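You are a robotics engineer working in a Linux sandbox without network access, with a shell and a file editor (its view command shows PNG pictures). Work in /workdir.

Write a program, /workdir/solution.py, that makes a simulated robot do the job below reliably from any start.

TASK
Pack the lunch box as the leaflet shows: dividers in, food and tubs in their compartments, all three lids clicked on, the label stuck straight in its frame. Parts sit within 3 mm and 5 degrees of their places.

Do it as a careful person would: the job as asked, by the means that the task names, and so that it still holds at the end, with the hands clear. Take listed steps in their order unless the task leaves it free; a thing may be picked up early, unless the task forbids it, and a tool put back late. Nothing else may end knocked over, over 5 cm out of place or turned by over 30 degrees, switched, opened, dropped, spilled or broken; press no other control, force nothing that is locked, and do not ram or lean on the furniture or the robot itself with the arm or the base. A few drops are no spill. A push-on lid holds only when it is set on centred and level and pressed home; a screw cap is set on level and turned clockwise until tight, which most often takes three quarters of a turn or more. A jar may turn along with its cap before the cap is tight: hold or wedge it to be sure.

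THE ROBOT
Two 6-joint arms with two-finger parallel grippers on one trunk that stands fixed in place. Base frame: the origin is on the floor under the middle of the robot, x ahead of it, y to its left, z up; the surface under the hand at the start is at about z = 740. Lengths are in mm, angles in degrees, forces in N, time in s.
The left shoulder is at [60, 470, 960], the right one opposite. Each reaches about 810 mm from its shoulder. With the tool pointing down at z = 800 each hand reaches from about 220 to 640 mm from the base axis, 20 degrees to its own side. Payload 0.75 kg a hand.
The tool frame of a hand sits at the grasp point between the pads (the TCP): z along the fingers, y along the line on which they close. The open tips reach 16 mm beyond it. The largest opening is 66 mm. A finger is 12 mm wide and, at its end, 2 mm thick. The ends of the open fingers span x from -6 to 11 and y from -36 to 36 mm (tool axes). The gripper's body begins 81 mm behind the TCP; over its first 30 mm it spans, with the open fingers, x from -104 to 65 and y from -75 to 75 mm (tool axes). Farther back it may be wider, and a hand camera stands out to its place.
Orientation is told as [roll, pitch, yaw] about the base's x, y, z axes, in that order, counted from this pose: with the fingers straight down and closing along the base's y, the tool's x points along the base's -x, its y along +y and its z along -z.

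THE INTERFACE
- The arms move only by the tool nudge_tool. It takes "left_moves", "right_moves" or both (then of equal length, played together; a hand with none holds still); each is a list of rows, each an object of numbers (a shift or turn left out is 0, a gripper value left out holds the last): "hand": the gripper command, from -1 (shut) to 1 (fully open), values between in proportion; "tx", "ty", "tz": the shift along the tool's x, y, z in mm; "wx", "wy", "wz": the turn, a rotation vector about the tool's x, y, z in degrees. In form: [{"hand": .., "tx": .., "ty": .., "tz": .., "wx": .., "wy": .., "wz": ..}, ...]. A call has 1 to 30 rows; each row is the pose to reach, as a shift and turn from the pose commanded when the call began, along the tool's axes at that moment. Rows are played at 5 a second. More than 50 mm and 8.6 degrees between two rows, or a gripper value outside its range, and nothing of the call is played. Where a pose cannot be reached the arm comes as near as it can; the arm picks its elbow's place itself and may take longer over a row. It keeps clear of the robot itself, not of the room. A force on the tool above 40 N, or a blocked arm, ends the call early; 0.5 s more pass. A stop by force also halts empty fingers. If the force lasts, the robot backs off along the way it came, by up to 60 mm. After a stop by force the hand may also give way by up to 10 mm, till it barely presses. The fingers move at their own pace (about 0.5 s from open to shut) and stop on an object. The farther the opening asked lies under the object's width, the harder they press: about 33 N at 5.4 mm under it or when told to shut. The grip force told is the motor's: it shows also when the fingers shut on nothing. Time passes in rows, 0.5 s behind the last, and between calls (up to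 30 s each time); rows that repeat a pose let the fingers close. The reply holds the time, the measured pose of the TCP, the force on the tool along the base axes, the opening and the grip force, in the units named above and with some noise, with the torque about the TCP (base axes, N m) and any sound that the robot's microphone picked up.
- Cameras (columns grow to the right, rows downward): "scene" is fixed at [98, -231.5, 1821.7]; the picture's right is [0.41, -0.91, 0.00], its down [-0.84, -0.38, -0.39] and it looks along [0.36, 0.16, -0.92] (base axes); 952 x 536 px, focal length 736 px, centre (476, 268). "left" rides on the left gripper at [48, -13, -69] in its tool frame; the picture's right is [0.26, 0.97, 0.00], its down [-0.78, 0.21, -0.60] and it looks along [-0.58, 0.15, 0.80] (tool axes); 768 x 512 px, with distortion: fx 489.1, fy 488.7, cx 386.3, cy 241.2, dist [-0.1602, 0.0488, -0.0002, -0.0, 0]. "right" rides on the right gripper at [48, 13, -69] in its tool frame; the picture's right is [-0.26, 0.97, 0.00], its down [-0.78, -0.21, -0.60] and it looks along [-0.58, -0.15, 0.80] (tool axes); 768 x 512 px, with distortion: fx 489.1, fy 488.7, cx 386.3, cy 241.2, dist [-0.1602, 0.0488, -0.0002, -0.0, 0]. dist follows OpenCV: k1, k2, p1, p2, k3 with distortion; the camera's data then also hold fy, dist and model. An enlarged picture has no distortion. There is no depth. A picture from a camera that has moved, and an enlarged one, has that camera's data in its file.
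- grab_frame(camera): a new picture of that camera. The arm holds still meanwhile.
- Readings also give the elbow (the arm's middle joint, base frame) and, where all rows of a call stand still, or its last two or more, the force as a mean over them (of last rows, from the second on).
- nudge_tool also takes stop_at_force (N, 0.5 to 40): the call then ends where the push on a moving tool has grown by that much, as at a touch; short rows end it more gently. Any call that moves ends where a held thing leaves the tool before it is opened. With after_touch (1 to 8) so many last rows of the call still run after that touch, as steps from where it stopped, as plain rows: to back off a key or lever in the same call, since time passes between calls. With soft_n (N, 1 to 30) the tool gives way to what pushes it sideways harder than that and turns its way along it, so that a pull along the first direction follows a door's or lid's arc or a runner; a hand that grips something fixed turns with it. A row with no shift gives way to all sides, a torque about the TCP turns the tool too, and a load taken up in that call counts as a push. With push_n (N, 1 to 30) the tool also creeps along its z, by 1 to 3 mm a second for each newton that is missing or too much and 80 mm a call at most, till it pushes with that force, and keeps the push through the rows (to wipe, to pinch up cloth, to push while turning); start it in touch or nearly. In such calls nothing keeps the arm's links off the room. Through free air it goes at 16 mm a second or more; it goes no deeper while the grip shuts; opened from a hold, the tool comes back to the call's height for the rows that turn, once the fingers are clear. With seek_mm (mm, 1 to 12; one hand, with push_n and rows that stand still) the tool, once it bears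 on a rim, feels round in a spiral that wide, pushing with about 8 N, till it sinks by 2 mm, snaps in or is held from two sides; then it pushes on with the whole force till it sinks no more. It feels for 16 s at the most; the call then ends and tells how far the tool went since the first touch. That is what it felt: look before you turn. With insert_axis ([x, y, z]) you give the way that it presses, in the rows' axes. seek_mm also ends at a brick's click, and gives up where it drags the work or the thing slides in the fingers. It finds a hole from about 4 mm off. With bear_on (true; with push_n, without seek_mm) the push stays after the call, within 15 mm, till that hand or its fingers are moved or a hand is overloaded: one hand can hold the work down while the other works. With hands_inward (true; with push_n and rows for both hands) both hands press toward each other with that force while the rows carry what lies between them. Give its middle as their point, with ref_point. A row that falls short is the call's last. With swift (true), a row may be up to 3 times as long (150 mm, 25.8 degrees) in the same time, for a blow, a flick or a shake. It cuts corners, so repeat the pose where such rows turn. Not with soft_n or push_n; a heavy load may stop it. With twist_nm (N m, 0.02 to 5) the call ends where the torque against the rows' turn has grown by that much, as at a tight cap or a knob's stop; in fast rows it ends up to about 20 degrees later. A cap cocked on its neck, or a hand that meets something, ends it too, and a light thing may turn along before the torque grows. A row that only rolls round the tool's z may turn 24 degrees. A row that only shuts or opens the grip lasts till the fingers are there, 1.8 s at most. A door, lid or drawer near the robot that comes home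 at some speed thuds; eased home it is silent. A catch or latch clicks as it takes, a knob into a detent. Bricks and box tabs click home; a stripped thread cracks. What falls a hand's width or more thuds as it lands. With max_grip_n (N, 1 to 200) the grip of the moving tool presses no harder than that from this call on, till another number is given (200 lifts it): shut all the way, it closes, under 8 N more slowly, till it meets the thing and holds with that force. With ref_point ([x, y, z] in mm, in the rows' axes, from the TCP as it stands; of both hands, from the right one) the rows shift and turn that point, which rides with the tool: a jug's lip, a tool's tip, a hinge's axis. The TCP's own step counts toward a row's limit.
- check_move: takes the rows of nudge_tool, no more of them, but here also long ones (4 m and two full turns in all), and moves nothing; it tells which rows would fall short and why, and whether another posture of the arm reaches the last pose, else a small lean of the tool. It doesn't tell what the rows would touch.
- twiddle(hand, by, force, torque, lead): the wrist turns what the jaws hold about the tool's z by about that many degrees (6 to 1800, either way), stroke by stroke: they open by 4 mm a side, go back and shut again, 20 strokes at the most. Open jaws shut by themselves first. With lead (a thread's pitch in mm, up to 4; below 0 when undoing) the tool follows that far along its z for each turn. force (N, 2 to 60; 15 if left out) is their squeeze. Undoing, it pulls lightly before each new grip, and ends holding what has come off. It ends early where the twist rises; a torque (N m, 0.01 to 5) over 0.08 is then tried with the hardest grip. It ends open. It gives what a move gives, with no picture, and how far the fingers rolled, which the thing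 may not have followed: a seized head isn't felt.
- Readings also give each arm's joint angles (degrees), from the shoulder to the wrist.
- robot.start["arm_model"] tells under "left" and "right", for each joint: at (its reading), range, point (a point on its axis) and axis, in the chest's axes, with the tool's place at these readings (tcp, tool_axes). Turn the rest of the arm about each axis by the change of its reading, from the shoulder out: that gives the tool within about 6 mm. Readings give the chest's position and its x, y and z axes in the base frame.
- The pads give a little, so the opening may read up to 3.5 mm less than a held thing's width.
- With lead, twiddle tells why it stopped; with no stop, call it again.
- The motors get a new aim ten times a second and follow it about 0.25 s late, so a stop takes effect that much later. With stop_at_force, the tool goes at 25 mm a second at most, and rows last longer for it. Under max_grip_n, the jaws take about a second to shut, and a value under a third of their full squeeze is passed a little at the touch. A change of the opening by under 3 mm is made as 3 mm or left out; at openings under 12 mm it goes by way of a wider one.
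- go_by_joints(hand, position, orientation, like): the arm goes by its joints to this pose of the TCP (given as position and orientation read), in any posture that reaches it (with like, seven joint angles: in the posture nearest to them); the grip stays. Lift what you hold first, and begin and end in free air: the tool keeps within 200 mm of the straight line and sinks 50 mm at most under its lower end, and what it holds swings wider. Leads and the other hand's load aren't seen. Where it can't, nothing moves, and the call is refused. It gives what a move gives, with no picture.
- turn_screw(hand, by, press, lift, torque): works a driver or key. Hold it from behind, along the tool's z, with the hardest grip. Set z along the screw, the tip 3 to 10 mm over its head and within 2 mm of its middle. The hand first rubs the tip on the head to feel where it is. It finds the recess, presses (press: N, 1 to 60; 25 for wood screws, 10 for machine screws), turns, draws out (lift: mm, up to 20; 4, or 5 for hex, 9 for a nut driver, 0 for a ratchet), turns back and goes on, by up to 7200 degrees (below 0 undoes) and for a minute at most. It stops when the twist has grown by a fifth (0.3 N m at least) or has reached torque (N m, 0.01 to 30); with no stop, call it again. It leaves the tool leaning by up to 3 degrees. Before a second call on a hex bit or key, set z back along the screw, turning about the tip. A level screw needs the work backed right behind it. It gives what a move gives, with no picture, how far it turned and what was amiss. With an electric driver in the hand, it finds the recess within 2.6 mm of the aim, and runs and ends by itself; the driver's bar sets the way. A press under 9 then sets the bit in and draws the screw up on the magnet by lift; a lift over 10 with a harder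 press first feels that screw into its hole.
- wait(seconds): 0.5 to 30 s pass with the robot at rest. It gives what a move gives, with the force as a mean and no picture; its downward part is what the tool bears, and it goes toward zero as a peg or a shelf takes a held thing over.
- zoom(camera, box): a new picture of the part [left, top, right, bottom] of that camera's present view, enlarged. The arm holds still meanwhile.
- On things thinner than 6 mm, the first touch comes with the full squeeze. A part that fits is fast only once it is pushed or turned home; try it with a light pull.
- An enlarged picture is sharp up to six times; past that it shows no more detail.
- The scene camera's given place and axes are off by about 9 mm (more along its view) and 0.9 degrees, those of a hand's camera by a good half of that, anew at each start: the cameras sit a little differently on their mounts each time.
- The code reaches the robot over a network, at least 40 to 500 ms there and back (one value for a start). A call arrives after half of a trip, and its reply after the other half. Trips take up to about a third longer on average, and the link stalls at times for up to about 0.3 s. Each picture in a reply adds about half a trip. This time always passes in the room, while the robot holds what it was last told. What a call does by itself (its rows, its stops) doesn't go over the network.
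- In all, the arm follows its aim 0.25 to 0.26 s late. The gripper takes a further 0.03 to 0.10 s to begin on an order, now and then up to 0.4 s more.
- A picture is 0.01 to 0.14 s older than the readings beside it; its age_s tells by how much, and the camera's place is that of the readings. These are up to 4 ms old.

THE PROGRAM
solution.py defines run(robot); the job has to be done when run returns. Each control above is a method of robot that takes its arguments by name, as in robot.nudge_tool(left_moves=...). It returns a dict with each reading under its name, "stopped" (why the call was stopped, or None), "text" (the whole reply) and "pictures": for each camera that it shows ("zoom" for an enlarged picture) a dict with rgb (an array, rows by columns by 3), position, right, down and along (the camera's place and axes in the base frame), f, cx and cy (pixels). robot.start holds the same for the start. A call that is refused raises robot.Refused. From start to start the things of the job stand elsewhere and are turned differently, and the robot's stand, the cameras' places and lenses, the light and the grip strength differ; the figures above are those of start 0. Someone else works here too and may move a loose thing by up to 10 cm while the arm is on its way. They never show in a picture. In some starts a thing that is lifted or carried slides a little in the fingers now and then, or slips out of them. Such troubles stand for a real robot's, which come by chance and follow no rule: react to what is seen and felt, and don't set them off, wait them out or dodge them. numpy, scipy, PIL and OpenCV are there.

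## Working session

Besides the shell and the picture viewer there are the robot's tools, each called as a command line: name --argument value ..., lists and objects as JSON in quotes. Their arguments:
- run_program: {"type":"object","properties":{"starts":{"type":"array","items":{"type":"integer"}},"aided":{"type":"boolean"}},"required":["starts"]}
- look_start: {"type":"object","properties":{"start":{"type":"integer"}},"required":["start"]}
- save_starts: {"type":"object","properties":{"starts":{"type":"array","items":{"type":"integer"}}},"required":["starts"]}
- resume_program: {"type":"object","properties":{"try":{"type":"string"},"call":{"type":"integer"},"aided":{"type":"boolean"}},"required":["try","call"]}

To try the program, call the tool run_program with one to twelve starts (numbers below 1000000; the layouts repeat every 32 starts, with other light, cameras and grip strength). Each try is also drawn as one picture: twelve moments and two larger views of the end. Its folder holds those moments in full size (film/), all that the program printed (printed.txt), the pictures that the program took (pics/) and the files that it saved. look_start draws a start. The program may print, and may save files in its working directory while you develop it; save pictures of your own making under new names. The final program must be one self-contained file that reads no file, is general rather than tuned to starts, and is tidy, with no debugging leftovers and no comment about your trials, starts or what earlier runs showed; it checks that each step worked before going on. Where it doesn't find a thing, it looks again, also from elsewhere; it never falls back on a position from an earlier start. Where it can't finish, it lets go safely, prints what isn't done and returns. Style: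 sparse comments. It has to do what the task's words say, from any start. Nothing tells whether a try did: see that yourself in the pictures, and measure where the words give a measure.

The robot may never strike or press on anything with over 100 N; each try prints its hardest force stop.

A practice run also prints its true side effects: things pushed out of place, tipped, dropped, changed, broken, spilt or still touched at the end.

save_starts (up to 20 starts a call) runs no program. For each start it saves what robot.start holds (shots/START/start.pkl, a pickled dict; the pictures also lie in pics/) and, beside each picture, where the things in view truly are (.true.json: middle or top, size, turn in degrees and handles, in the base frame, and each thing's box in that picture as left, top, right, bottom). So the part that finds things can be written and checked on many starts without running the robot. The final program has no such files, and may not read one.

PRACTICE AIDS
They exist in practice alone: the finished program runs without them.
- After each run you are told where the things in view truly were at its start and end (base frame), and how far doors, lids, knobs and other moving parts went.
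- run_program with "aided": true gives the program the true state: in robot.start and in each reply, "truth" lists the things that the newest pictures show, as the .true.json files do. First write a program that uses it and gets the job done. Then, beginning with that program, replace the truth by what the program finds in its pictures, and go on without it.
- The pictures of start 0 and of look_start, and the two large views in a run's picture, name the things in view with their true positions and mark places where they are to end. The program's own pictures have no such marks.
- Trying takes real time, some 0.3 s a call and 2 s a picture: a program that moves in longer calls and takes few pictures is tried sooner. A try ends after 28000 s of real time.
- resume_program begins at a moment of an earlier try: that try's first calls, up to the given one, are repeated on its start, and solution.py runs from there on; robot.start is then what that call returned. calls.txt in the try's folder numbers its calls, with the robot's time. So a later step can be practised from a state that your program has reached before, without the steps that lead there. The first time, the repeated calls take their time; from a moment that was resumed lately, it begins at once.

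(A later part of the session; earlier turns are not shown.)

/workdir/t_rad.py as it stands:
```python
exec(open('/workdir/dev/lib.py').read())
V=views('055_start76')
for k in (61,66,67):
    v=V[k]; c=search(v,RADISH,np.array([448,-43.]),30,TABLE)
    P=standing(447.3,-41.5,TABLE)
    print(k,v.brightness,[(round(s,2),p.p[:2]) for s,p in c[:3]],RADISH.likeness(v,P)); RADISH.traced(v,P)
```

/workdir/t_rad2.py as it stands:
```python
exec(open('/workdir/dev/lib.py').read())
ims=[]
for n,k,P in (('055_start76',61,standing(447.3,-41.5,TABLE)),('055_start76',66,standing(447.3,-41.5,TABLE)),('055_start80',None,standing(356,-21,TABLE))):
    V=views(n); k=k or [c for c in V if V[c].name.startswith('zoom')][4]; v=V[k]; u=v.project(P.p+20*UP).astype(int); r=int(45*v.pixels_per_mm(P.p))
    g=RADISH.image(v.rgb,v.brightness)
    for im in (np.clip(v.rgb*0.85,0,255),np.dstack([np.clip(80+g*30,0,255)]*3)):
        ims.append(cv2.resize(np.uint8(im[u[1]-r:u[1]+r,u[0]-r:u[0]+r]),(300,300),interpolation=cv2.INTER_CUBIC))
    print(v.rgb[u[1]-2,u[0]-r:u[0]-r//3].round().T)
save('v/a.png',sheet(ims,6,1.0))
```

```bash
cd /workdir && cat dev/lib.py dev/x_common.py dev/x_all.py dev/wrap.py dev/ed.py dev/sum.sh dev/score.py; python3 t_rad.py; python3 t_rad2.py
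```

```text
import sys, glob, pickle, os, json
sys.path.insert(0,'/workdir/dev')
exec(''.join(open(f).read() for f in sorted(glob.glob('/workdir/src/*.py'))), globals())
from sheet import sheet, save
np.set_printoptions(precision=2, suppress=True, linewidth=200)
def start(s): return pickle.load(open(f'/workdir/shots/{s}/start.pkl','rb'))
def truth(s):
    seen={}
    for c in ('scene','left','right'):
        for t in json.load(open(f'/workdir/shots/{s}/pics/000_{c}.true.json'))['things']: seen[(t['name'],tuple(t['centre']))]=t
    return list(seen.values())
def rundir(n):
    return sorted(glob.glob(f'/workdir/runs/{int(n):03d}_*'))[0] if str(n).isdigit() else sorted(glob.glob(f'/workdir/runs/{n}*'))[0]
def load(n):
    d=rundir(n); f=open(d+'/log.pkl','rb'); L=[]
    while True:
        try: L.append(pickle.load(f))
        except EOFError: break
    files=sorted(glob.glob(d+'/pics/*.png'),key=lambda s:int(os.path.basename(s).split('_')[0])); by={}
    for x in files: by.setdefault(x.split('_')[-1][:-4],[]).append(x)
    for name,kw,r in L:
        for c,p in r['pictures'].items(): p['file']=by[c].pop(0)
    return L
def rgb(p):
    p=dict(p); p['rgb']=cv2.imread(p['file'])[...,::-1].copy(); return p
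class Done(BaseException): pass
class Replay:
    class Refused(Exception): pass
    def __init__(s,n):
        s.L=load(n); s.n=0; s.start=s.get(0)
    def get(s,i):
        r=dict(s.L[i][2]); r['pictures']={c:rgb(p) for c,p in r['pictures'].items()}; return r
    def __getattr__(s,name):
        def call(**kw):
            s.n+=1
            if s.n>=len(s.L) or s.L[s.n][0]!=name: raise Done(f'diverged at {s.n} {name}')
            return s.get(s.n)
        return call
class Still:
    def __init__(s,st): s.start=st
def draw(view,P,col=(0,255,0),im=None,r=1):
    im=np.clip(view.rgb,0,255).astype(np.uint8) if im is None else im
    for u in view.project(np.reshape(P,(-1,3))):
        if np.abs(u).max()<5000: cv2.circle(im,tuple(np.round(u*16).astype(int).tolist()),int(16*r),col,-1,cv2.LINE_AA,4)
    return im

def true_scene(s):
    st=start(s); p=st['pictures']['scene']; v=View(p,told_pose(p))
    ts=[t for t in json.load(open(f'/workdir/shots/{s}/pics/000_scene.true.json'))['things'] if 'box' in t and max(t['size'])<75]
    X=np.array([t['centre'] for t in ts]); uv=np.array([[(t['box'][0]+t['box'][2])/2,(t['box'][1]+t['box'][3])/2] for t in ts])
    x=solve(lambda y:(v.project(X,v.pose.nudged(y))-uv).ravel()/0.6,np.zeros(6),[9,9,12,1,1,1],scale=2.0,rounds=8)[0]
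    return v.pose.nudged(x)

def dbg(*a): print(*a)
def checkpoint(s): pass
def truth_of(*a): return ''
def pic(n,call):
    f=glob.glob(rundir(n)+'/pics/%03d_*.png'%call)[0]; p=json.load(open(f[:-3]+'json')) if os.path.exists(f[:-3]+'json') else {}
    return f
def views(n):
    L=load(n); f=open(rundir(n)+'/views.pkl','rb'); out={}; src=open(rundir(n)+'/solution.py').read()
    first=int(src.split('\n_CALL=')[1].split()[0]) if '\n_CALL=' in src else 0
    class Lazy(dict):
        def __getitem__(s,k):
            c,p,R,h,w=dict.__getitem__(s,k); r=L[c-first][2]; v=View(rgb(list(r['pictures'].values())[0]),Pose(p,R),w)
            v.hidden=np.unpackbits(h)[:v.hidden.size].reshape(v.hidden.shape).astype(bool); v.truth=r.get('truth'); v.name=list(r['pictures'])[0]+str(L[c-first][1].get('camera')); return v
    out=Lazy()
    while True:
        try: e=pickle.load(f); out[e[0]]=e
        except EOFError: return out
def state(n,call,robot=None):
    class U(pickle.Unpickler):
        def persistent_load(s,i): return robot if i in('robot','reply') else globals()[i[2:]] if i[0]=='g' else np.zeros(eval(i[2:]),np.uint8)
    return U(open(rundir(n)+'/cp_%d.pkl'%call,'rb')).load()
def overlay(v,items=(),dim=True):
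    im=np.clip(v.rgb,0,255).astype(np.uint8)
    if dim: im[cv2.morphologyEx(v.hidden.view(np.uint8),cv2.MORPH_GRADIENT,np.ones((2,2)))>0]=(0,120,255)
    for k,P in items: draw(v,P(k.outline(P,v.pose.p)[0]),im=im,r=0.8)
    return im
def edgeview(v,k,P,mm=3,crop=None,scale=1):
    """outline (green) and found edges (red)"""
    sc=v.pixels_per_mm(P.p); img=cv2.GaussianBlur(k.image(v.rgb,v.brightness),(0,0),max(0.5,0.2*k.rough*sc))
    o=placed(P,k.outline(P,v.pose.p)); ok,uv,nrm,vis=v.edges(img,o,max(2,round(mm*sc)),0.3/max(1,0.25*k.rough*sc))
    pu=v.project(o[0]); lo=np.maximum(pu.min(0)-20,0).astype(int); hi=np.minimum(pu.max(0)+20,v.size).astype(int)
    im=overlay(v)[lo[1]:hi[1],lo[0]:hi[0]]; scale=crop/max(im.shape[:2]) if crop else scale
    im=cv2.resize(im,None,fx=scale,fy=scale,interpolation=cv2.INTER_CUBIC)
    for pts,col in ((pu,(0,255,0)),(uv[ok],(0,0,255))):
        for u in pts: cv2.circle(im,tuple(np.round(((u-lo+0.5)*scale-0.5)*16).astype(int).tolist()),20,col,-1,cv2.LINE_AA,4)
    return im
def before(n,call):
    cps=sorted(int(f.split('_')[-1][:-4]) for f in glob.glob(rundir(n)+'/cp_*.pkl')); return max(c for c in cps if c<=call)


def boot(robot):
    c = restored()
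    if c:
        for a in c.arms:
            a.read(robot.start)
            if not hasattr(a, 'calibrated'): a.calibrated = a.offset
        for t in c.things + [c.box]:
            t.tries = 0
            for k, v in vars(Thing(LUNCH_BOX)).items():
                if not hasattr(t, k): setattr(t, k, v)
    else:
        c = Job(robot, leaflet()); c.calibrate(); dbg('box', c.box.pose.p, c.box.pose.yaw, truth_of('cream lunch'), [a.white for a in c.arms], c.scene_white)
        c.survey()
        for t in c.things:
            if not t.pose: dbg(t.kind.name, 'MISSING')
        for a in c.arms: c.park(a)
    return c


def run(robot):
    c = boot(robot)
    try:
        contents = [t for t in c.things if t.kind not in (TUB_LID, BIG_LID, LABEL)]
        if c.box.kind is LUNCH_BOX:
            c.pack(contents)
            for tub in c.of_kind(RADISH, SAUCE): c.cap(tub, contents)
            c.make_room(contents); c.close()
        c.stick()
        print('DONE')
    except (Failed, robot.Refused) as reason:
        print('FAILED', reason); _tb.print_exc(file=_sys.stdout); c.let_go()


import pickle as _pickle, sys as _sys, traceback as _tb, time as _time, io as _io, base64 as _b64, zlib as _zlib
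np.set_printoptions(precision=2, suppress=True, linewidth=220)
_R = [None]
def dbg(*a):
    print('[%d]' % getattr(_R[0], 'n', 0), *a)
def truth_of(word, near=None):
    ts = [t for t in (getattr(_R[0], 'truth', None) or []) if word in t['name']]
    if near is not None: ts = sorted(ts, key=lambda t: norm(np.array(t['centre'][:2]) - near[:2]))[:1]
    return [(t['centre'], t['yaw'], t['tilt']) for t in ts]
class _P(_pickle.Pickler):
    def persistent_id(s, o):
        if o is _R[0]: return 'robot'
        if isinstance(o, (type, Kind)):
            for k, v in list(globals().items()):
                if v is o and not k.startswith('_'): return 'g:' + k
        if isinstance(o, np.ndarray) and o.size > 20000: return 'z:' + repr(o.shape)
        if isinstance(o, dict) and 'pictures' in o: return 'reply'
class _U(_pickle.Unpickler):
    def persistent_load(s, i):
        return _R[0] if i == 'robot' else _R[0].start if i == 'reply' else globals()[i[2:]] if i[0] == 'g' else np.zeros(eval(i[2:]), np.uint8)
def checkpoint(state):
    with open('cp_%d.pkl' % _R[0].n, 'wb') as f: _P(f).dump(state)
    print('== checkpoint', _R[0].n, 't', getattr(_R[0], 't', 0))
def restored():
    s = globals().get('_STATE')
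    if s: _R[0].n = _CALL
    return s and _U(_io.BytesIO(_zlib.decompress(_b64.b64decode(s)))).load()
class _Log:
    def __init__(s, robot):
        s._r = robot; s.start = robot.start; s.Refused = robot.Refused; s.n = 0; s.truth = robot.start.get('truth'); s.t = 0
        s._f = open('log.pkl', 'wb'); s._put('start', {}, robot.start)
    def _put(s, name, kw, r):
        r = dict(r); r['pictures'] = {c: {k: v for k, v in p.items() if k != 'rgb'} for c, p in r.get('pictures', {}).items()}
        _pickle.dump((name, kw, r), s._f); s._f.flush()
    def __getattr__(s, name):
        def call(**kw):
            try: r = getattr(s._r, name)(**kw)
            except s.Refused as e: print('   <refused>', name, e, kw if name[0] == 'g' else ''); raise
            s._put(name, kw, r); s.n += 1; s.t = r.get('time_s', s.t)
            if r.get('pictures') and 'truth' in r: s.truth = r['truth']
            if r.get('stopped') or r.get('heard') or 'out of reach' in r['text']:
                print('   <call %d t=%s>' % (s.n, r.get('time_s')), r.get('stopped'), [l for l in r['text'].split('\n') if 'heard' in l or 'out of reach' in l])
            return r
        return call
_glance, _scene = Cell.glance, Cell.scene
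def _keep(v):
    with open('views.pkl', 'ab') as f: _pickle.dump((_R[0].n, v.pose.p, v.pose.R, np.packbits(v.hidden), v.white), f)
    return v
Cell.glance = lambda s, *a: _keep(_glance(s, *a))
Cell.scene = lambda s, *a: _keep(_scene(s, *a))
_run = run
def run(robot):
    out = _sys.stdout; _sys.stdout = open('dev.txt', 'w', buffering=1); t0 = _time.time()
    try:
        _R[0] = _Log(robot); _run(_R[0])
    except Exception:
        _tb.print_exc(file=_sys.stdout); print(_tb.format_exc()[-300:], file=out)
    finally:
        print('real %.0f s, cpu %.0f s, sim %s' % (_time.time() - t0, _time.process_time(), _R[0].t)); _sys.stdout = out
def true_seat(thing):
    b = truth_of('cream lunch'); word = {'rice roll': 'roll', 'tub lid': 'round tub', 'closed tub': ' tub lid'}.get(thing.kind.name, thing.kind.name); t = truth_of(word, thing.pose.p)
    if not b or not t: return ''
    box = standing(*b[0][0][:2], TABLE, b[0][1] + round(wrap(thing.box.pose.yaw - b[0][1]) / 180) * 180)
    box = standing(*box.p, box.yaw + 0.5 * np.clip(wrap(thing.box.pose.yaw - box.yaw), -0.5, 0.5))
    return 'true', (box.inv()(t[0][0]) - thing.place.p - UP * thing.kind.height / 2).round(1), round(wrap(t[0][1] - box.yaw - thing.place.yaw, 180)), t[0][2]
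Solid.bevel = 0.0
def sub(path, old, new):
    path = __import__('glob').glob('/workdir/src/%s*.py' % path)[0] if len(path) == 2 else path
    s = open(path).read()
    assert s.count(old) == 1, (path, old, s.count(old))
    open(path, 'w').write(s.replace(old, new))
#!/bin/bash
# sum.sh RUN : troubles of each start
for d in /workdir/runs/$(printf %03d $1)_*; do echo "== $(basename $d)"; grep -E "mishap|FAILED|DONE|<call.*(stopped|reach)|refused|Error|MISSING|^real" $d/dev.txt | cut -c1-${2:-130}; done
exec(open('/workdir/dev/lib.py').read())
import re
W={'long divider':[(0,0)],'short divider':[(-40,0),(40,0)],'small croquette':[(-80,43)],'glazed rib':[(0,43)],'chicken bite':[(61,61.5),(100,61.5),(80.5,25)],
 'rice roll slice':[(-80,-63),(-80,-23)],'radish tub':[(0,-43)],'sauce tub':[(80,-43)],'round tub lid':[(0,-43),(80,-43)],'lunch box label':[(0,0)]}
def score(T):
    b=[t for t in T if 'cream' in t['name']][0]; ins=[t for t in T if t['name'] in W]
    def errs(yaw,c):
        B=standing(*c,0,yaw); out=[]
        for t in ins:
            p=B.inv()(t['centre'])[:2]; e=min((p-w for w in np.array(W[t['name']],float)),key=norm); out.append(e)
        return np.array(out)
    yaw=min((b['yaw'],b['yaw']+180),key=lambda y:np.abs(errs(y,b['centre'][:2])).sum())
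    ys=[wrap(t['yaw']-yaw,90) for t in ins if 'divider' in t['name']]+[0,0]; yaw+=np.clip(np.mean(ys),-.5,.5)
    E=errs(yaw,b['centre'][:2]); txt=[]
    for t,e in zip(ins,E):
        a=wrap(t['yaw']-yaw,90) if any(w in t['name'] for w in('croq','rib','label','divider')) else 0
        if norm(e)>2.0 or abs(a)>3 or t.get('tilt',0)>2 or 'label' in t['name']: txt.append('%s %.1f(%.1f,%.1f) a%.0f t%s z%d'%(t['name'].split()[-1],norm(e),*e,a,t.get('tilt'),t['centre'][2]))
    return len(ins),txt
if __name__=='__main__':
  for d in sorted(glob.glob('/workdir/runs/%03d_*'%int(sys.argv[1]))):
    n=os.path.basename(d); txt=open(d+'/dev.txt').read()
    if 'DONE' not in txt: print(n,'not done'); continue
    T=[r['truth'] for _,_,r in load(n) if r.get('truth') and r['pictures']][-1]
    print(n,'landings',len(re.findall(r'\]       band .* tilt [0-4] ',txt))-1,*score(T))
61 205.892333984375 [(np.float64(0.24), array([446.5, -41.5])), (np.float64(0.06), array([440.5, -47.5]))] 0.7719772499793855
      traced radish tub [447.24 -41.25 740.  ] -0.0 fit 0.74 vis 1.00 like 0.77 
66 207.8738250732422 [(np.float64(0.32), array([446.5, -41.5]))] 0.7734017857555099
      traced radish tub [447.   -41.59 740.  ] -0.0 fit 1.00 vis 1.00 like 0.77 
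67 200.1484832763672 [(np.float64(0.2), array([448., -40.])), (np.float64(0.04), array([440.5, -47.5]))] 0.7896556588425848
      traced radish tub [447.87 -40.59 740.  ] -0.0 fit 0.63 vis 1.00 like 0.79 
[[198. 199. 200. 200. 200. 197. 200. 200. 197. 197. 200. 201. 193. 189. 189. 184. 181. 181. 176. 174. 181. 221. 216. 231. 256. 256. 256. 256. 253. 255. 249.]
 [200. 202. 201. 203. 203. 200. 202. 203. 199. 199. 202. 204. 196. 193. 189. 186. 181. 178. 173. 169. 171. 210. 205. 231. 256. 256. 256. 256. 253. 255. 252.]
 [201. 202. 203. 205. 203. 199. 202. 202. 199. 197. 201. 202. 195. 192. 190. 184. 177. 177. 170. 158. 139. 151. 123. 163. 218. 235. 248. 252. 249. 247. 240.]]
[[200. 200. 200. 198. 198. 199. 196. 197. 198. 196. 198. 197. 197. 196. 196. 194. 192. 187. 188. 187. 182. 182. 179. 175. 172. 172. 172. 174. 203. 230. 218. 239. 256. 256. 256. 256. 256. 256. 255.
  256. 256. 255. 256.]
 [203. 203. 203. 199. 200. 202. 199. 198. 200. 197. 200. 198. 198. 197. 196. 197. 194. 189. 188. 186. 182. 183. 179. 174. 170. 169. 170. 168. 194. 224. 208. 239. 256. 256. 256. 256. 256. 256. 255.
  256. 256. 255. 256.]
 [202. 204. 204. 200. 201. 203. 199. 199. 197. 195. 200. 197. 195. 194. 195. 195. 193. 187. 187. 184. 180. 179. 176. 170. 166. 166. 163. 143. 129. 125. 103. 165. 209. 227. 232. 240. 248. 254. 251.
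  250. 247. 243. 249.]]
[[148. 151. 154. 153. 158. 161. 163. 162. 165. 165. 168. 171. 169. 168. 169. 169. 167. 165. 162. 161. 160. 160. 152. 239. 181. 196. 237. 228. 240. 246. 248. 251.]
 [145. 149. 152. 151. 155. 160. 161. 161. 164. 165. 167. 170. 167. 166. 167. 169. 166. 165. 162. 161. 160. 159. 145. 239. 159. 178. 234. 229. 240. 246. 248. 251.]
 [146. 148. 151. 149. 154. 159. 160. 159. 163. 164. 165. 168. 166. 164. 166. 166. 163. 162. 160. 159. 157. 149. 105. 156.  52.  93. 178. 187. 206. 219. 227. 231.]]
```

```bash
cd /workdir && cat src/20_arm.py; cat src/30_calib.py
```

```text
# ---------------------------------------------------------------- arms

JOINTS = [0, 1, 3, 4, 5, 6]
# Half the play that friction leaves between a joint and its command, in degrees.
PLAY = np.array([0.27, 0.7, 0.48, 0.08, 0.18, 0.38])
# The share of it that a joint has to be led by while the others move too.
LEAD = np.array([0.9, 1.0, 0.72, 1.0, 1.0, 1.0])
# The joints' stiffness in N m a degree.
STIFFNESS = np.array([0.75, 4.6, 4.0, 0.4, 0.65, 0.3])
READY = np.array([-15.0, -25.0, 113.0, 0.0, 92.0, 0.0])
ASIDE = READY - [40, 0, 0, 0, 0, 0]
OPENING = 66.0


class Arm:
    """One arm. Poses are true ones unless called told; joint angles are as read."""

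    def __init__(self, robot, side):
        self.robot, self.side = robot, side
        model = robot.start["arm_model"][side]
        points = np.array(model["point"], float)
        self.sense = 1 if model["axis"][0][2] > 0 else -1
        self.shoulder = points[1] + np.round(robot.start["chest position"])
        self.upper, self.fore = norm(points[3] - points[1]), norm(points[5] - points[3])
        self.hand = norm(model["tcp"] - points[5])
        elbow = points[3] - points[1]
        self.crook = np.degrees(np.arctan2(elbow @ heading(self.sense * model["at"][0]), elbow[2])) - model["at"][1]
        self.limits = np.array(model["range"], float)[JOINTS]
        self.offset = self.calibrated = np.zeros(6)
        self.base = Pose()
        self.snaps = 0
        self.read(robot.start)
        self.command = self.sent = self.q.copy()
        self.told_mount = self.told(self.q).inv() * told_pose(robot.start["pictures"][side])
        self.mount = self.told_mount
        self.play = PLAY.copy()
        self.white = np.ones(3)
        self.gap = OPENING

    def told(self, q):
        swing = rz(self.sense * q[0])
        fore = swing @ ry(q[1] + q[2])
        R = fore @ rz(self.sense * q[3]) @ ry(q[4]) @ rz(self.sense * q[5])
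        upper = swing @ ry(q[1] + self.crook)
        return Pose(self.shoulder + self.upper * upper[:, 2] + self.fore * fore[:, 2] + self.hand * R[:, 2], R)

    def told_joints(self, pose, near):
        """The joint angles nearest to near, and by how far the wrist stays inside the arm's reach."""
        wrist = pose.p - self.hand * pose.R[:, 2] - self.shoulder
        span = norm(wrist)
        spare = self.upper + self.fore - span
        span = np.clip(span, 50, self.upper + self.fore - 0.01)
        lift = np.degrees(np.arccos((self.upper ** 2 + span ** 2 - self.fore ** 2) / (2 * self.upper * span)))
        bend = np.degrees(np.arccos((span ** 2 - self.upper ** 2 - self.fore ** 2) / (2 * self.upper * self.fore)))
        swing = bearing(wrist)
        shoulder = np.degrees(np.arctan2(norm(wrist[:2]), wrist[2])) - lift - self.crook
        elbow = bend + self.crook
        M = (rz(swing) @ ry(shoulder + elbow)).T @ pose.R
        options = []
        for s in (1, -1):
            roll = bearing(s * M[:2, 2])
            pitch = s * np.degrees(np.arccos(np.clip(M[2, 2], -1, 1)))
            spin = bearing(((rz(roll) @ ry(pitch)).T @ M)[:, 0])
            options.append(np.array([self.sense * swing, shoulder, elbow, self.sense * roll, pitch, self.sense * spin]))
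        return min(options, key=lambda q: abs(wrap(q[3] - near[3]))), spare

    def forward(self, q):
        return self.base * self.told(q + self.offset)

    def joints(self, pose, near=None, spare=8.0, margin=4.0):
        """Joint angles for a pose, or None where it is out of reach."""
        q, left = self.told_joints(self.base.inv() * pose, np.zeros(6) if near is None else near)
        q = q - self.offset
        inside = (q > self.limits[:, 0] + margin) & (q < self.limits[:, 1] - margin)
        return q if left >= spare and inside.all() else None

    def read(self, reply):
        roll, pitch, yaw = reply[self.side + "_orientation"]
        pose = Pose(reply[self.side + "_position"], rz(yaw) @ ry(pitch) @ rx(roll) @ DOWNWARD)
        angles = np.array(reply[self.side + "_joint angles"], float)[JOINTS]
        self.q = self.told_joints(pose, angles)[0] if abs(angles[4]) > 8 else angles
        self.width = reply[self.side + "_width"]
        self.force = np.array(reply[self.side + "_ft_force"], float)
        self.snaps += "snap" in str(reply.get("heard"))
        self.reply = reply

    @property
    def pose(self):
        return self.forward(self.q)

    def play_at(self, q):
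        """The shoulder's friction grows with its load."""
        wrist = self.upper * np.sin(np.radians(q[1] + self.crook)) + self.fore * np.sin(np.radians(q[1] + q[2]))
        return self.play * [1, 0.2 + 0.8 * abs(wrist) / 450, 1, 1, 1, 1]

    def send(self, commands, gap=None, **options):
        """Plays joint commands as rows. Returns whether all were played."""
        if gap is not None:
            self.gap = gap
        steps, last = [], self.command
        for command in commands:
            change = self.told(last).to(self.told(command))
            n = int(max(norm(change[:3]) / 45, norm(change[3:]) / 8)) + 1
            steps += [last + (command - last) * k / n for k in range(1, n + 1)]
            last = command
        over = next((k for k, q in enumerate(steps) if q[4] * self.command[4] < 0), None)
        if over is None:
            return self.play_rows(steps, gap, options)
        bent = [k for k, q in enumerate(steps) if abs(q[4]) > 8]
        before = max([k for k in bent if k < over], default=-1)
        after = min([k for k in bent if k >= over], default=len(steps) - 1)
        return (self.play_rows(steps[:before + 1], gap, options) and self.flip_wrist(steps[before + 1:after + 1])
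                and self.send(steps[after + 1:], gap, **options))

    def flip_wrist(self, steps):
        """Passes the stretched wrist, where rows don't say which way it shall bend."""
        q, pose = steps[-1], self.told(steps[-1])
        M = pose.R @ DOWNWARD
        angles = np.degrees([np.arctan2(M[2, 1], M[2, 2]), -np.arcsin(M[2, 0]), np.arctan2(M[1, 0], M[0, 0])])
        try:
            self.read(self.robot.go_by_joints(hand=self.side, position=pose.p.tolist(), orientation=angles.tolist(),
                                              like=np.insert(q, 2, 0.0).tolist()))
        except self.robot.Refused:
            self.play_rows(steps, None, {})
        done = not self.reply["stopped"] and np.abs(self.q - q).max() < 20
        self.command = q.copy() if done else self.q.copy()
        return done

    def play_rows(self, steps, gap, options):
        for first in range(0, len(steps), 30):
            base, rows = self.told(self.command).inv(), []
            for command in steps[first:first + 30]:
                step = base * self.told(command)
                row = dict(zip(("tx", "ty", "tz", "wx", "wy", "wz"), map(float, np.r_[step.p, rotvec(step.R)])))
                rows.append(row if gap is None else dict(row, hand=float(np.clip(2 * gap / OPENING - 1, -1, 1))))
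            reply = self.robot.nudge_tool(**{self.side + "_moves": rows}, **options)
            self.read(reply)
            if reply["stopped"] or "out of reach" in reply["text"]:
                self.command = self.q.copy()
                return False
            self.command = self.sent = steps[first:first + 30][-1].copy()
        return True

    def track(self, path, gap=None, free=True, **options):
        """Follows joint angles, leading each joint by its play. In free air the lead is checked against the readings."""
        lead, last, commands = self.command - self.q, self.q, []
        lead = np.clip(lead, -self.play_at(last), self.play_at(last))
        for q in path:
            lead = lead + (np.sign(q - last) * LEAD * self.play_at(q) - lead) * np.minimum(1, np.abs(q - last) / 0.06)
            commands.append(q + lead)
            last = q
        start = self.q
        done = self.send(commands, gap, **options)
        if done and free:
            play, lag = self.play_at(self.q), self.command - self.q
            sliding = (np.abs(self.q - start) > 0.1) & (np.abs(lead) > 0.9 * LEAD * play)
            self.command = self.q + np.where(sliding, (lag + lead) / 2, np.clip(lag, -1.2 * play, 1.2 * play))
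        return done

    def line(self, goal, speed=120.0, near=None):
        """Joint angles along a straight line, from here or from the posture near, easing in and out."""
        path, near = [], self.q if near is None else near
        start = self.forward(near)
        change = start.to(goal)
        for part in eased(max(norm(change[:3]) / speed, norm(change[3:]) / (speed / 4))):
            near = self.joints(start.nudged(change * part), near, 0.5 if part > 0.999 else -3.0, 0.0)
            if near is None:
                raise OutOfReach(self)
            path.append(near)
        return path

    def go(self, *goals, speed=120.0, gap=None, **options):
        path = []
        for goal in goals:
            path += self.line(goal, speed, path[-1] if path else None)
        return self.track(path, gap, **options)

    def arc(self, start, end, lift=0.0):
        """Joint angles along a way by the joints, on which the shoulder lifts by some degrees."""
        seconds = max(norm(self.forward(start).p - self.forward(end).p) / 200, np.abs(end - start).max() / 38, lift / 8)
        hump = lift * np.array([0, -1, 0, 0, 1, 0])
        return [start + (end - start) * part + hump * np.sin(np.pi * min(part, 1)) ** 0.6 for part in eased(seconds)]

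    def swing(self, q, gap=None):
        return self.track(self.arc(self.q, q), gap)

    def settle(self, goal, within=0.8, point=(0, 0, 0), height=1.2, turn=0.8, patience=10):
        """Corrects in free air until a point of the tool is where the goal has it; the demands ease with each try.

        Joints that have arrived are left in the middle of their play, where they keep still.
        """
        target = self.joints(goal, self.q, 0.5, 0.0)
        if target is None:
            raise OutOfReach(self)
        stuck = np.zeros(6)
        for k in range(patience + 9):
            start, play, at = self.q, self.play_at(self.q), self.pose(point)
            error, slack = goal(point) - at, 1 + 0.07 * k + 0.2 * max(0, k - patience)
            if max(norm(error[:2]) / within, abs(error[2]) / height, norm(self.pose.to(goal)[3:]) / turn) <= slack:
                return
            J = np.column_stack([(self.forward(start + step)(point) - at) / 0.01 for step in 0.01 * np.eye(6)])
            miss = target - start
            miss[3:] *= np.abs(miss[3:]) > 0.6 * turn
            rest = error - J @ miss
            miss[:3] += np.linalg.solve(J[:, :3].T @ J[:, :3] + 2 * np.eye(3), J[:, :3].T @ rest)
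            effect = np.linalg.norm(J * np.array([1 / within, 1 / within, 1 / height])[:, None], axis=0)
            sense = np.sign(miss) * (np.abs(miss) * np.maximum(effect, 1 / turn) > 0.4)
            lead = np.maximum(sense * (self.command - start) + 0.25 * play * (stuck == sense), 0.6 * play)
            if not self.send([start + 0.8 * miss * np.abs(sense) + sense * np.minimum(lead, 2.2 * play)]):
                raise Mishap("the %s hand was stopped" % self.side)
            stuck = sense * (sense * (self.q - start) < 0.3 * np.abs(miss))

    def rest(self, goal, within, point, height, turn, patience):
        """Settles and lets the joints go slack, unless that keeps moving the tool off again."""
        for attempt in range(4):
            self.settle(goal, within, point, height, turn, patience)
            before = self.pose(point)
            if attempt < 3:
                self.relax()
            error = goal(point) - self.pose(point)
            if norm(self.pose(point) - before) < 1 or max(norm(error[:2]) / within, abs(error[2]) / height) < 1.5:
                return

    def pressing(self, q, point, force):
        """The command under which a point of the tool, held up in the posture q, pushes straight down with this force."""
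        lever = np.array([self.forward(q)(point)[2] - self.forward(q + step)(point)[2] for step in 0.01 * np.eye(6)])
        lever = np.degrees(lever / 0.01) / 1000
        return q + force * lever / STIFFNESS + self.play_at(q) * np.clip(lever / 0.03, -1, 1)

    def feel_play(self):
        """Measures the joints' play by moving them to and fro."""
        home, lags = self.command.copy(), []
        for sense in (1, -1, 1):
            goal = home + sense * 2.0 * np.array([1, -1, 1, 1, -1, 1])
            self.send([self.command + (goal - self.command) * part for part in np.linspace(0.1, 1, 10)])
            lags.append(self.command - self.q)
        first = (lags[0] + lags[2]) / 2
        felt = np.abs(first - lags[1]) / 2 / (self.play_at(self.q) / self.play)
        self.play = np.clip((felt + PLAY) / 2, 0.6 * PLAY, 1.3 * PLAY)
        self.command = self.command - (first + lags[1]) / 2

    def set_gap(self, gap, force=200.0, slack=True):
        """Opens or shuts the fingers. Unless its joints go slack first, the arm creeps on toward its command."""
        if slack:
            self.relax()
        self.send([self.command], gap, max_grip_n=force)
        return self.width

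    def relax(self):
        self.send([self.q.copy()])

    def picture(self):
        picture = self.robot.grab_frame(camera=self.side)["pictures"][self.side]
        if abs(self.q[4]) > 8:
            self.q = self.told_joints(told_pose(picture) * self.told_mount.inv(), self.q)[0]
        return picture


def eased(seconds):
    """Parts of a way, one a row, for a move that would take this long at its top speed."""
    if seconds <= 0.2:
        return np.array([1.0]) if seconds < 0.05 else np.array([0.7, 1.0])
    ramp = [0.3, 0.65] if seconds > 0.6 else [0.5]
    tail = [0.7, 0.42, 0.2, 0.07] if seconds > 0.6 else [0.5, 0.15]
    steps = np.array(ramp + [1.0] * max(0, int(np.ceil(5 * seconds - sum(ramp) - sum(tail)))) + tail)
    return np.cumsum(steps) / steps.sum()


# ---------------------------------------------------------------- calibration

BOX = np.array([123.0, 88.5, 50.0])
RIM = rectangle(BOX[0], BOX[1], BOX[2], 12, 4)
RIM_LINE = frame_marks(BOX[0] - 0.3, BOX[1] - 0.3, BOX[2], 12, 4)


def finger_outline():
    """The edges of the open fingers' last 30 mm that the hand's camera sees against the room, in tool axes."""
    parts, y = [], OPENING / 2
    for s in (-1, 1):
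        parts.append(segment([-2.15, s * (y + 0.27), 14], [-11.27, s * (y + 2.71), -12], [-1, 0, 0], 2))
        parts.append(segment([0, s * (y + 0.08), 16], [5, s * (y + 0.08), 16.42], [0, 0, 1], 1))
        parts.append(segment([8.88, s * (y + 2.39), 14], [14.18, s * (y + 13.9), -12], [0.3, s, 0], 2))
    return joined(parts)


def signed_distance(mask):
    mask = mask.astype(np.uint8)
    return cv2.distanceTransform(1 - mask, cv2.DIST_L2, 5) - cv2.distanceTransform(mask, cv2.DIST_L2, 5)


def dark_mask(view):
    level = cv2.blur(view.rgb.max(2), (3, 3))
    return cv2.dilate((level < 0.27 * np.percentile(level, 80)).astype(np.uint8), np.ones((5, 5))) > 0


def best_shifts(view, image, outline, reach, turn, count=1):
    """The poses of the camera that best lay an outline on the picture's edges, by trying all."""
    smooth = cv2.GaussianBlur(image, (0, 0), 3.5)
    clear = cv2.erode((~view.hidden).astype(np.uint8), np.ones((11, 11)), borderValue=0)
    clear[[0, -1]] = clear[:, [0, -1]] = 0
    grad = [cv2.Sobel(smooth, cv2.CV_32F, 1 - k, k) * clear for k in (0, 1)]
    cap = np.percentile(np.hypot(*grad), 98.5)
    shifts = np.array(list(itertools.product(np.arange(-reach, reach + 1, 4), repeat=2)))
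    found = []
    for roll, ahead in itertools.product(np.arange(-turn, turn + 0.1, 1.5), np.array([-1.5, 0, 1.5]) * turn):
        pose = view.pose * Pose([0, 0, ahead], rz(roll))
        uv = view.project(outline[0], pose)
        normal = view.edges(image, outline, 1, 0, pose)[2]
        col, row = np.moveaxis(np.clip(np.round(uv + shifts[:, None]), 0, view.size - 1).astype(int), -1, 0)
        score = np.clip(-grad[0][row, col] * normal[:, 0] - grad[1][row, col] * normal[:, 1], -cap / 2, cap).sum(1)
        du, dv = np.degrees(shifts[score.argmax()] / view.f)
        found.append((score.max(), pose * Pose(R=rot([dv, -du, 0]))))
    return [pose for _, pose in sorted(found, key=lambda entry: -entry[0])[:count]]


def fit_camera(view, image, outline, least, reaches, sigma):
    """The camera's pose from known edges: pose, information, points on an edge, points in sight."""
    start = view.pose
    x, info, hits, in_sight = fit_edges(
        [(view, image, least, lambda y: placed(start * start.nudged(y).inv(), outline))], sigma, reaches)
    return start.nudged(x), info, hits, in_sight


def rim_outline(box, eye):
    """The rim's outer edge, less the sides that are seen from outside and so have no clear edge."""
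    rim = placed(box, RIM)
    return rim[:, ((eye - rim[0]) * rim[1]).sum(1) < 0]


def softened(info, shift, turn):
    """A square root of a pose's information, given that the pose itself is only known so well."""
    floor = np.diag(np.repeat([shift, turn], 3) ** 2)
    return np.linalg.cholesky(np.linalg.inv(np.linalg.inv(info + 1e-6 * np.eye(6)) + floor)).T


def table_tint(view, box):
    """The camera's colour cast, from the grey table round the box."""
    points = box(joined(rectangle(BOX[0] + d, BOX[1] + d, 0, 0, 4) for d in (20, 35, 50, 70))[0])
    uv = view.project(points[view.shows(points)])
    colours = np.column_stack([view.sample(view.rgb[..., k], uv) for k in range(3)])
    colours = colours[(colours.max(1) > 0.45 * np.percentile(colours.max(1), 75)) & (colours.min(1) < 245)]
    tints = colours / colours.mean(1, keepdims=True)
    tint = np.median(tints, 0)
    for _ in range(4):
        distance = np.abs(tints - tint).max(1)
        tint = np.median(tints[distance <= np.percentile(distance, 50)], 0)
    return tint * view.white / np.mean(tint * view.white)


def sight_rim(view, box, reach=0, turn=0.0):
    """Where the camera is if the box stands as given: pose and information, or None."""
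    outline, start, best = rim_outline(box, view.pose.p), view.pose, (0, None)
    for guess in best_shifts(view, view.grey, outline, reach, turn, 4) if reach else [start]:
        view.pose = guess
        view.pose = fit_camera(view, view.grey, outline, 3, (12, 6), [6, 6, 6, 1.2, 1.2, 1.2])[0]
        pose, info, hits, in_sight = fit_camera(view, view.grey, outline, 3, (4, 2), [15, 15, 15, 3, 3, 3])
        if hits > max(35, 0.75 * in_sight, best[0]):
            best = (hits, (pose, info))
    view.pose = start
    return best[1]


class Calibration:
    """The arms' errors and the box's pose, from pictures of the box's rim and of the fingers."""
    # For each arm: joint offsets, shift and tilt of its base, shift and turn of its camera.
    ARM_SIGMA = [1.5, 0.4, 0.4, 3, 2, 3] + [1.5, 2, 1.2, 0.3, 0.5] + [6, 6, 6, 0.7, 0.7, 0.7]

    def __init__(self, arms, box):
        self.arms, self.box = arms, box
        self.first_box = box
        self.x = np.zeros(37)
        self.sightings, self.mounts, self.tints = {}, {}, {}

    @staticmethod
    def parts(arm, x):
        return x[:6], Pose(arm.shoulder + x[6:9], rot([*x[9:11], 0])) * Pose(-arm.shoulder), arm.told_mount.nudged(x[11:])

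    def apply(self, x):
        for arm, part in zip(self.arms, (x[:17], x[17:34])):
            arm.calibrated, arm.base, arm.mount = self.parts(arm, part)
            arm.offset = arm.calibrated
        self.box = self.first_box.nudged(np.r_[x[34:36], 0, 0, 0, x[36]])

    def errors(self, x):
        self.apply(x)
        errors = []
        for (arm, _), (q, seen, axes, weight) in self.sightings.items():
            error = seen.to(self.box.inv() * arm.forward(q) * arm.mount)
            errors.append(weight @ np.r_[axes @ error[:3], axes @ error[3:]])
        return np.array(errors + [weight @ seen.to(arm.mount) for arm, (seen, weight) in self.mounts.items()])

    def update(self):
        self.x = solve(lambda x: self.errors(x).ravel(), self.x, 2 * self.ARM_SIGMA + [20, 20, 2], scale=3.0)[0]
        self.apply(self.x)

    def see_fingers(self, arm, pictures):
        """The fingers are what is large and stays dark in all pictures. Returns whether they are made out."""
        view, outline = View(pictures[0], arm.told_mount), finger_outline()
        level = np.max([picture["rgb"].max(2) for picture in pictures], 0).astype(np.float32)
        cut, sigma = 0.55 * np.percentile(level, 80), [6, 6, 6, 0.7, 0.7, 0.7]
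        _, labels, sizes, _ = cv2.connectedComponentsWithStats(np.uint8(cv2.blur(level, (3, 3)) < cut))
        distance, fits = signed_distance((labels > 0) & (sizes[labels, cv2.CC_STAT_AREA] > 5000)), []
        for shift in itertools.product((0, -12, 12), repeat=3):
            x = np.r_[shift, 0, 0, 0]
            for scale in (10.0, 3.0):
                x = solve(lambda y: view.sample(distance, view.project(outline[0], arm.told_mount.nudged(y)), 0) / scale,
                          x, sigma, scale=1.0, rounds=8)[0]
            view.pose = arm.told_mount.nudged(x)
            fits.append(fit_camera(view, -np.minimum(level, 1.25 * cut), outline, 4, (5, 3, 2), sigma))
            if fits[-1][2] > 0.9 * outline.shape[1]:
                break
        pose, info, hits, _ = max(fits, key=lambda fit: fit[2])
        self.mounts[arm] = (pose, softened(info, 0.1, 0.07))
        return hits > 0.7 * outline.shape[1]

    def see_box(self, arm, key, q, picture, reach, turn):
        view = View(picture, arm.forward(q) * arm.mount)
        view.hidden = dark_mask(view)
        seen = sight_rim(view, self.box, reach, turn)
        self.sightings.pop((arm, key), None)
        if seen:
            self.tints[arm, key] = table_tint(View(picture, seen[0]), self.box)
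            self.sightings[arm, key] = (q, self.box.inv() * seen[0], self.box.R, softened(4 * seen[1], 0.25, 0.08))

    def fit(self, arm, shots):
        """Returns how many of the pictures agree with the result."""
        if not self.see_fingers(arm, [picture for _, picture in shots]):
            return 0
        self.update()
        for reach, turn in ((108, 7.5), (40, 3.0), (0, 0)):
            for key, (q, picture) in enumerate(shots):
                self.see_box(arm, key, q, picture, reach, turn)
            self.update()
        tints = sorted((tint for key, tint in self.tints.items() if key[0] is arm), key=lambda tint: tint[0] / tint[2])
        arm.white = tints[len(tints) // 3] if tints else arm.white
        errors = np.linalg.norm(self.errors(self.x), axis=1)
        return sum(key[0] is arm and error < 12 for key, error in zip(self.sightings, errors))

    def stations(self, arm, count):
        """Postures that show the box and between them tell most about the arm."""
        def camera(q, x):
            offset, base, mount = self.parts(arm, x)
            return base * arm.told(q + offset) * mount

        options, target = [], self.box.p + UP * 40
        outward = bearing(target - arm.shoulder)
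        for turn, pitch, roll, distance in itertools.product((-120, -80, -40, 0, 40, 80, 120), (-35, -15, 5, 25),
                                                             (-22, 0, 22), (230, 300, 380, 450)):
            R = rz(outward + turn) @ ry(pitch) @ rx(roll) @ DOWNWARD
            sight = R @ arm.told_mount.R @ unit([0, -0.2, 1])
            tool = Pose(target - distance * sight - R @ arm.told_mount.p, R)
            q = arm.joints(tool, None, 20, 12)
            if q is None or q[4] < 25 or tool.p[2] < TABLE + 150 or tool.p[0] > self.box.p[0] + 90:
                continue
            if sight[2] > -0.56 or norm(tool.p[:2] - arm.shoulder[:2]) < 200:
                continue
            eye = camera(q, np.zeros(17))
            J = np.column_stack([eye.to(camera(q, step)) / 0.01 for step in 0.01 * np.eye(17)])
            options.append((q, J * np.repeat([1, 4], 3)[:, None] * 230 / distance))
        info, chosen = np.diag(1 / np.square(self.ARM_SIGMA)), []
        for _ in range(min(count, len(options))):
            best = max(range(len(options)), key=lambda k: np.linalg.slogdet(info + options[k][1].T @ options[k][1])[1])
            q, J = options.pop(best)
            info += J.T @ J
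            chosen.append(q)
        return sorted(chosen, key=lambda q: q[5])

    def run(self, arm, count=7):
        shots = []
        for q in self.stations(arm, count):
            arm.swing(q, gap=OPENING)
            if not shots:
                arm.feel_play()
            arm.relax()
            picture = arm.picture()
            shots.append((arm.q, picture))
        return self.fit(arm, shots) >= count - 2


def find_box(view):
    """The box in a wide view: an evenly bright rectangle of its size with darker ground all round."""
    step = 3.0
    top, seen, grid = view.flat(view.grey, (430, -100), (330, 480), TABLE + BOX[2], step)
    top = np.log(top + 5)
    ground = np.median(top[seen & (top > np.percentile(top[seen], 45))])
    rough = np.abs(top - cv2.medianBlur(top, 5))
    top = np.clip(top - ground, -0.1, 0.45)
    offsets = np.stack(np.meshgrid(*[np.arange(-56, 57) * step] * 2, 0, indexing="ij"), -1)[:, :, 0]
    best = (-np.inf, None)
    for yaw in range(-135, 45, 3):
        beyond = (np.abs(offsets @ rz(yaw))[..., :2] - BOX[:2]).max(-1)
        inner, band, outer = (np.float32(m / m.sum()) for m in
                              (beyond < -25, (beyond < 0) & (beyond >= -9), (beyond > 3) & (beyond < 20)))
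        score = cv2.filter2D(top, -1, (inner + band) / 2 - outer) - 12 * cv2.filter2D(rough, -1, inner)
        if score.max() > best[0]:
            best = (score.max(), standing(*grid.reshape(-1, 3)[score.argmax(), :2], TABLE, yaw))
    return best[1] if best[0] > 0.05 else None
```

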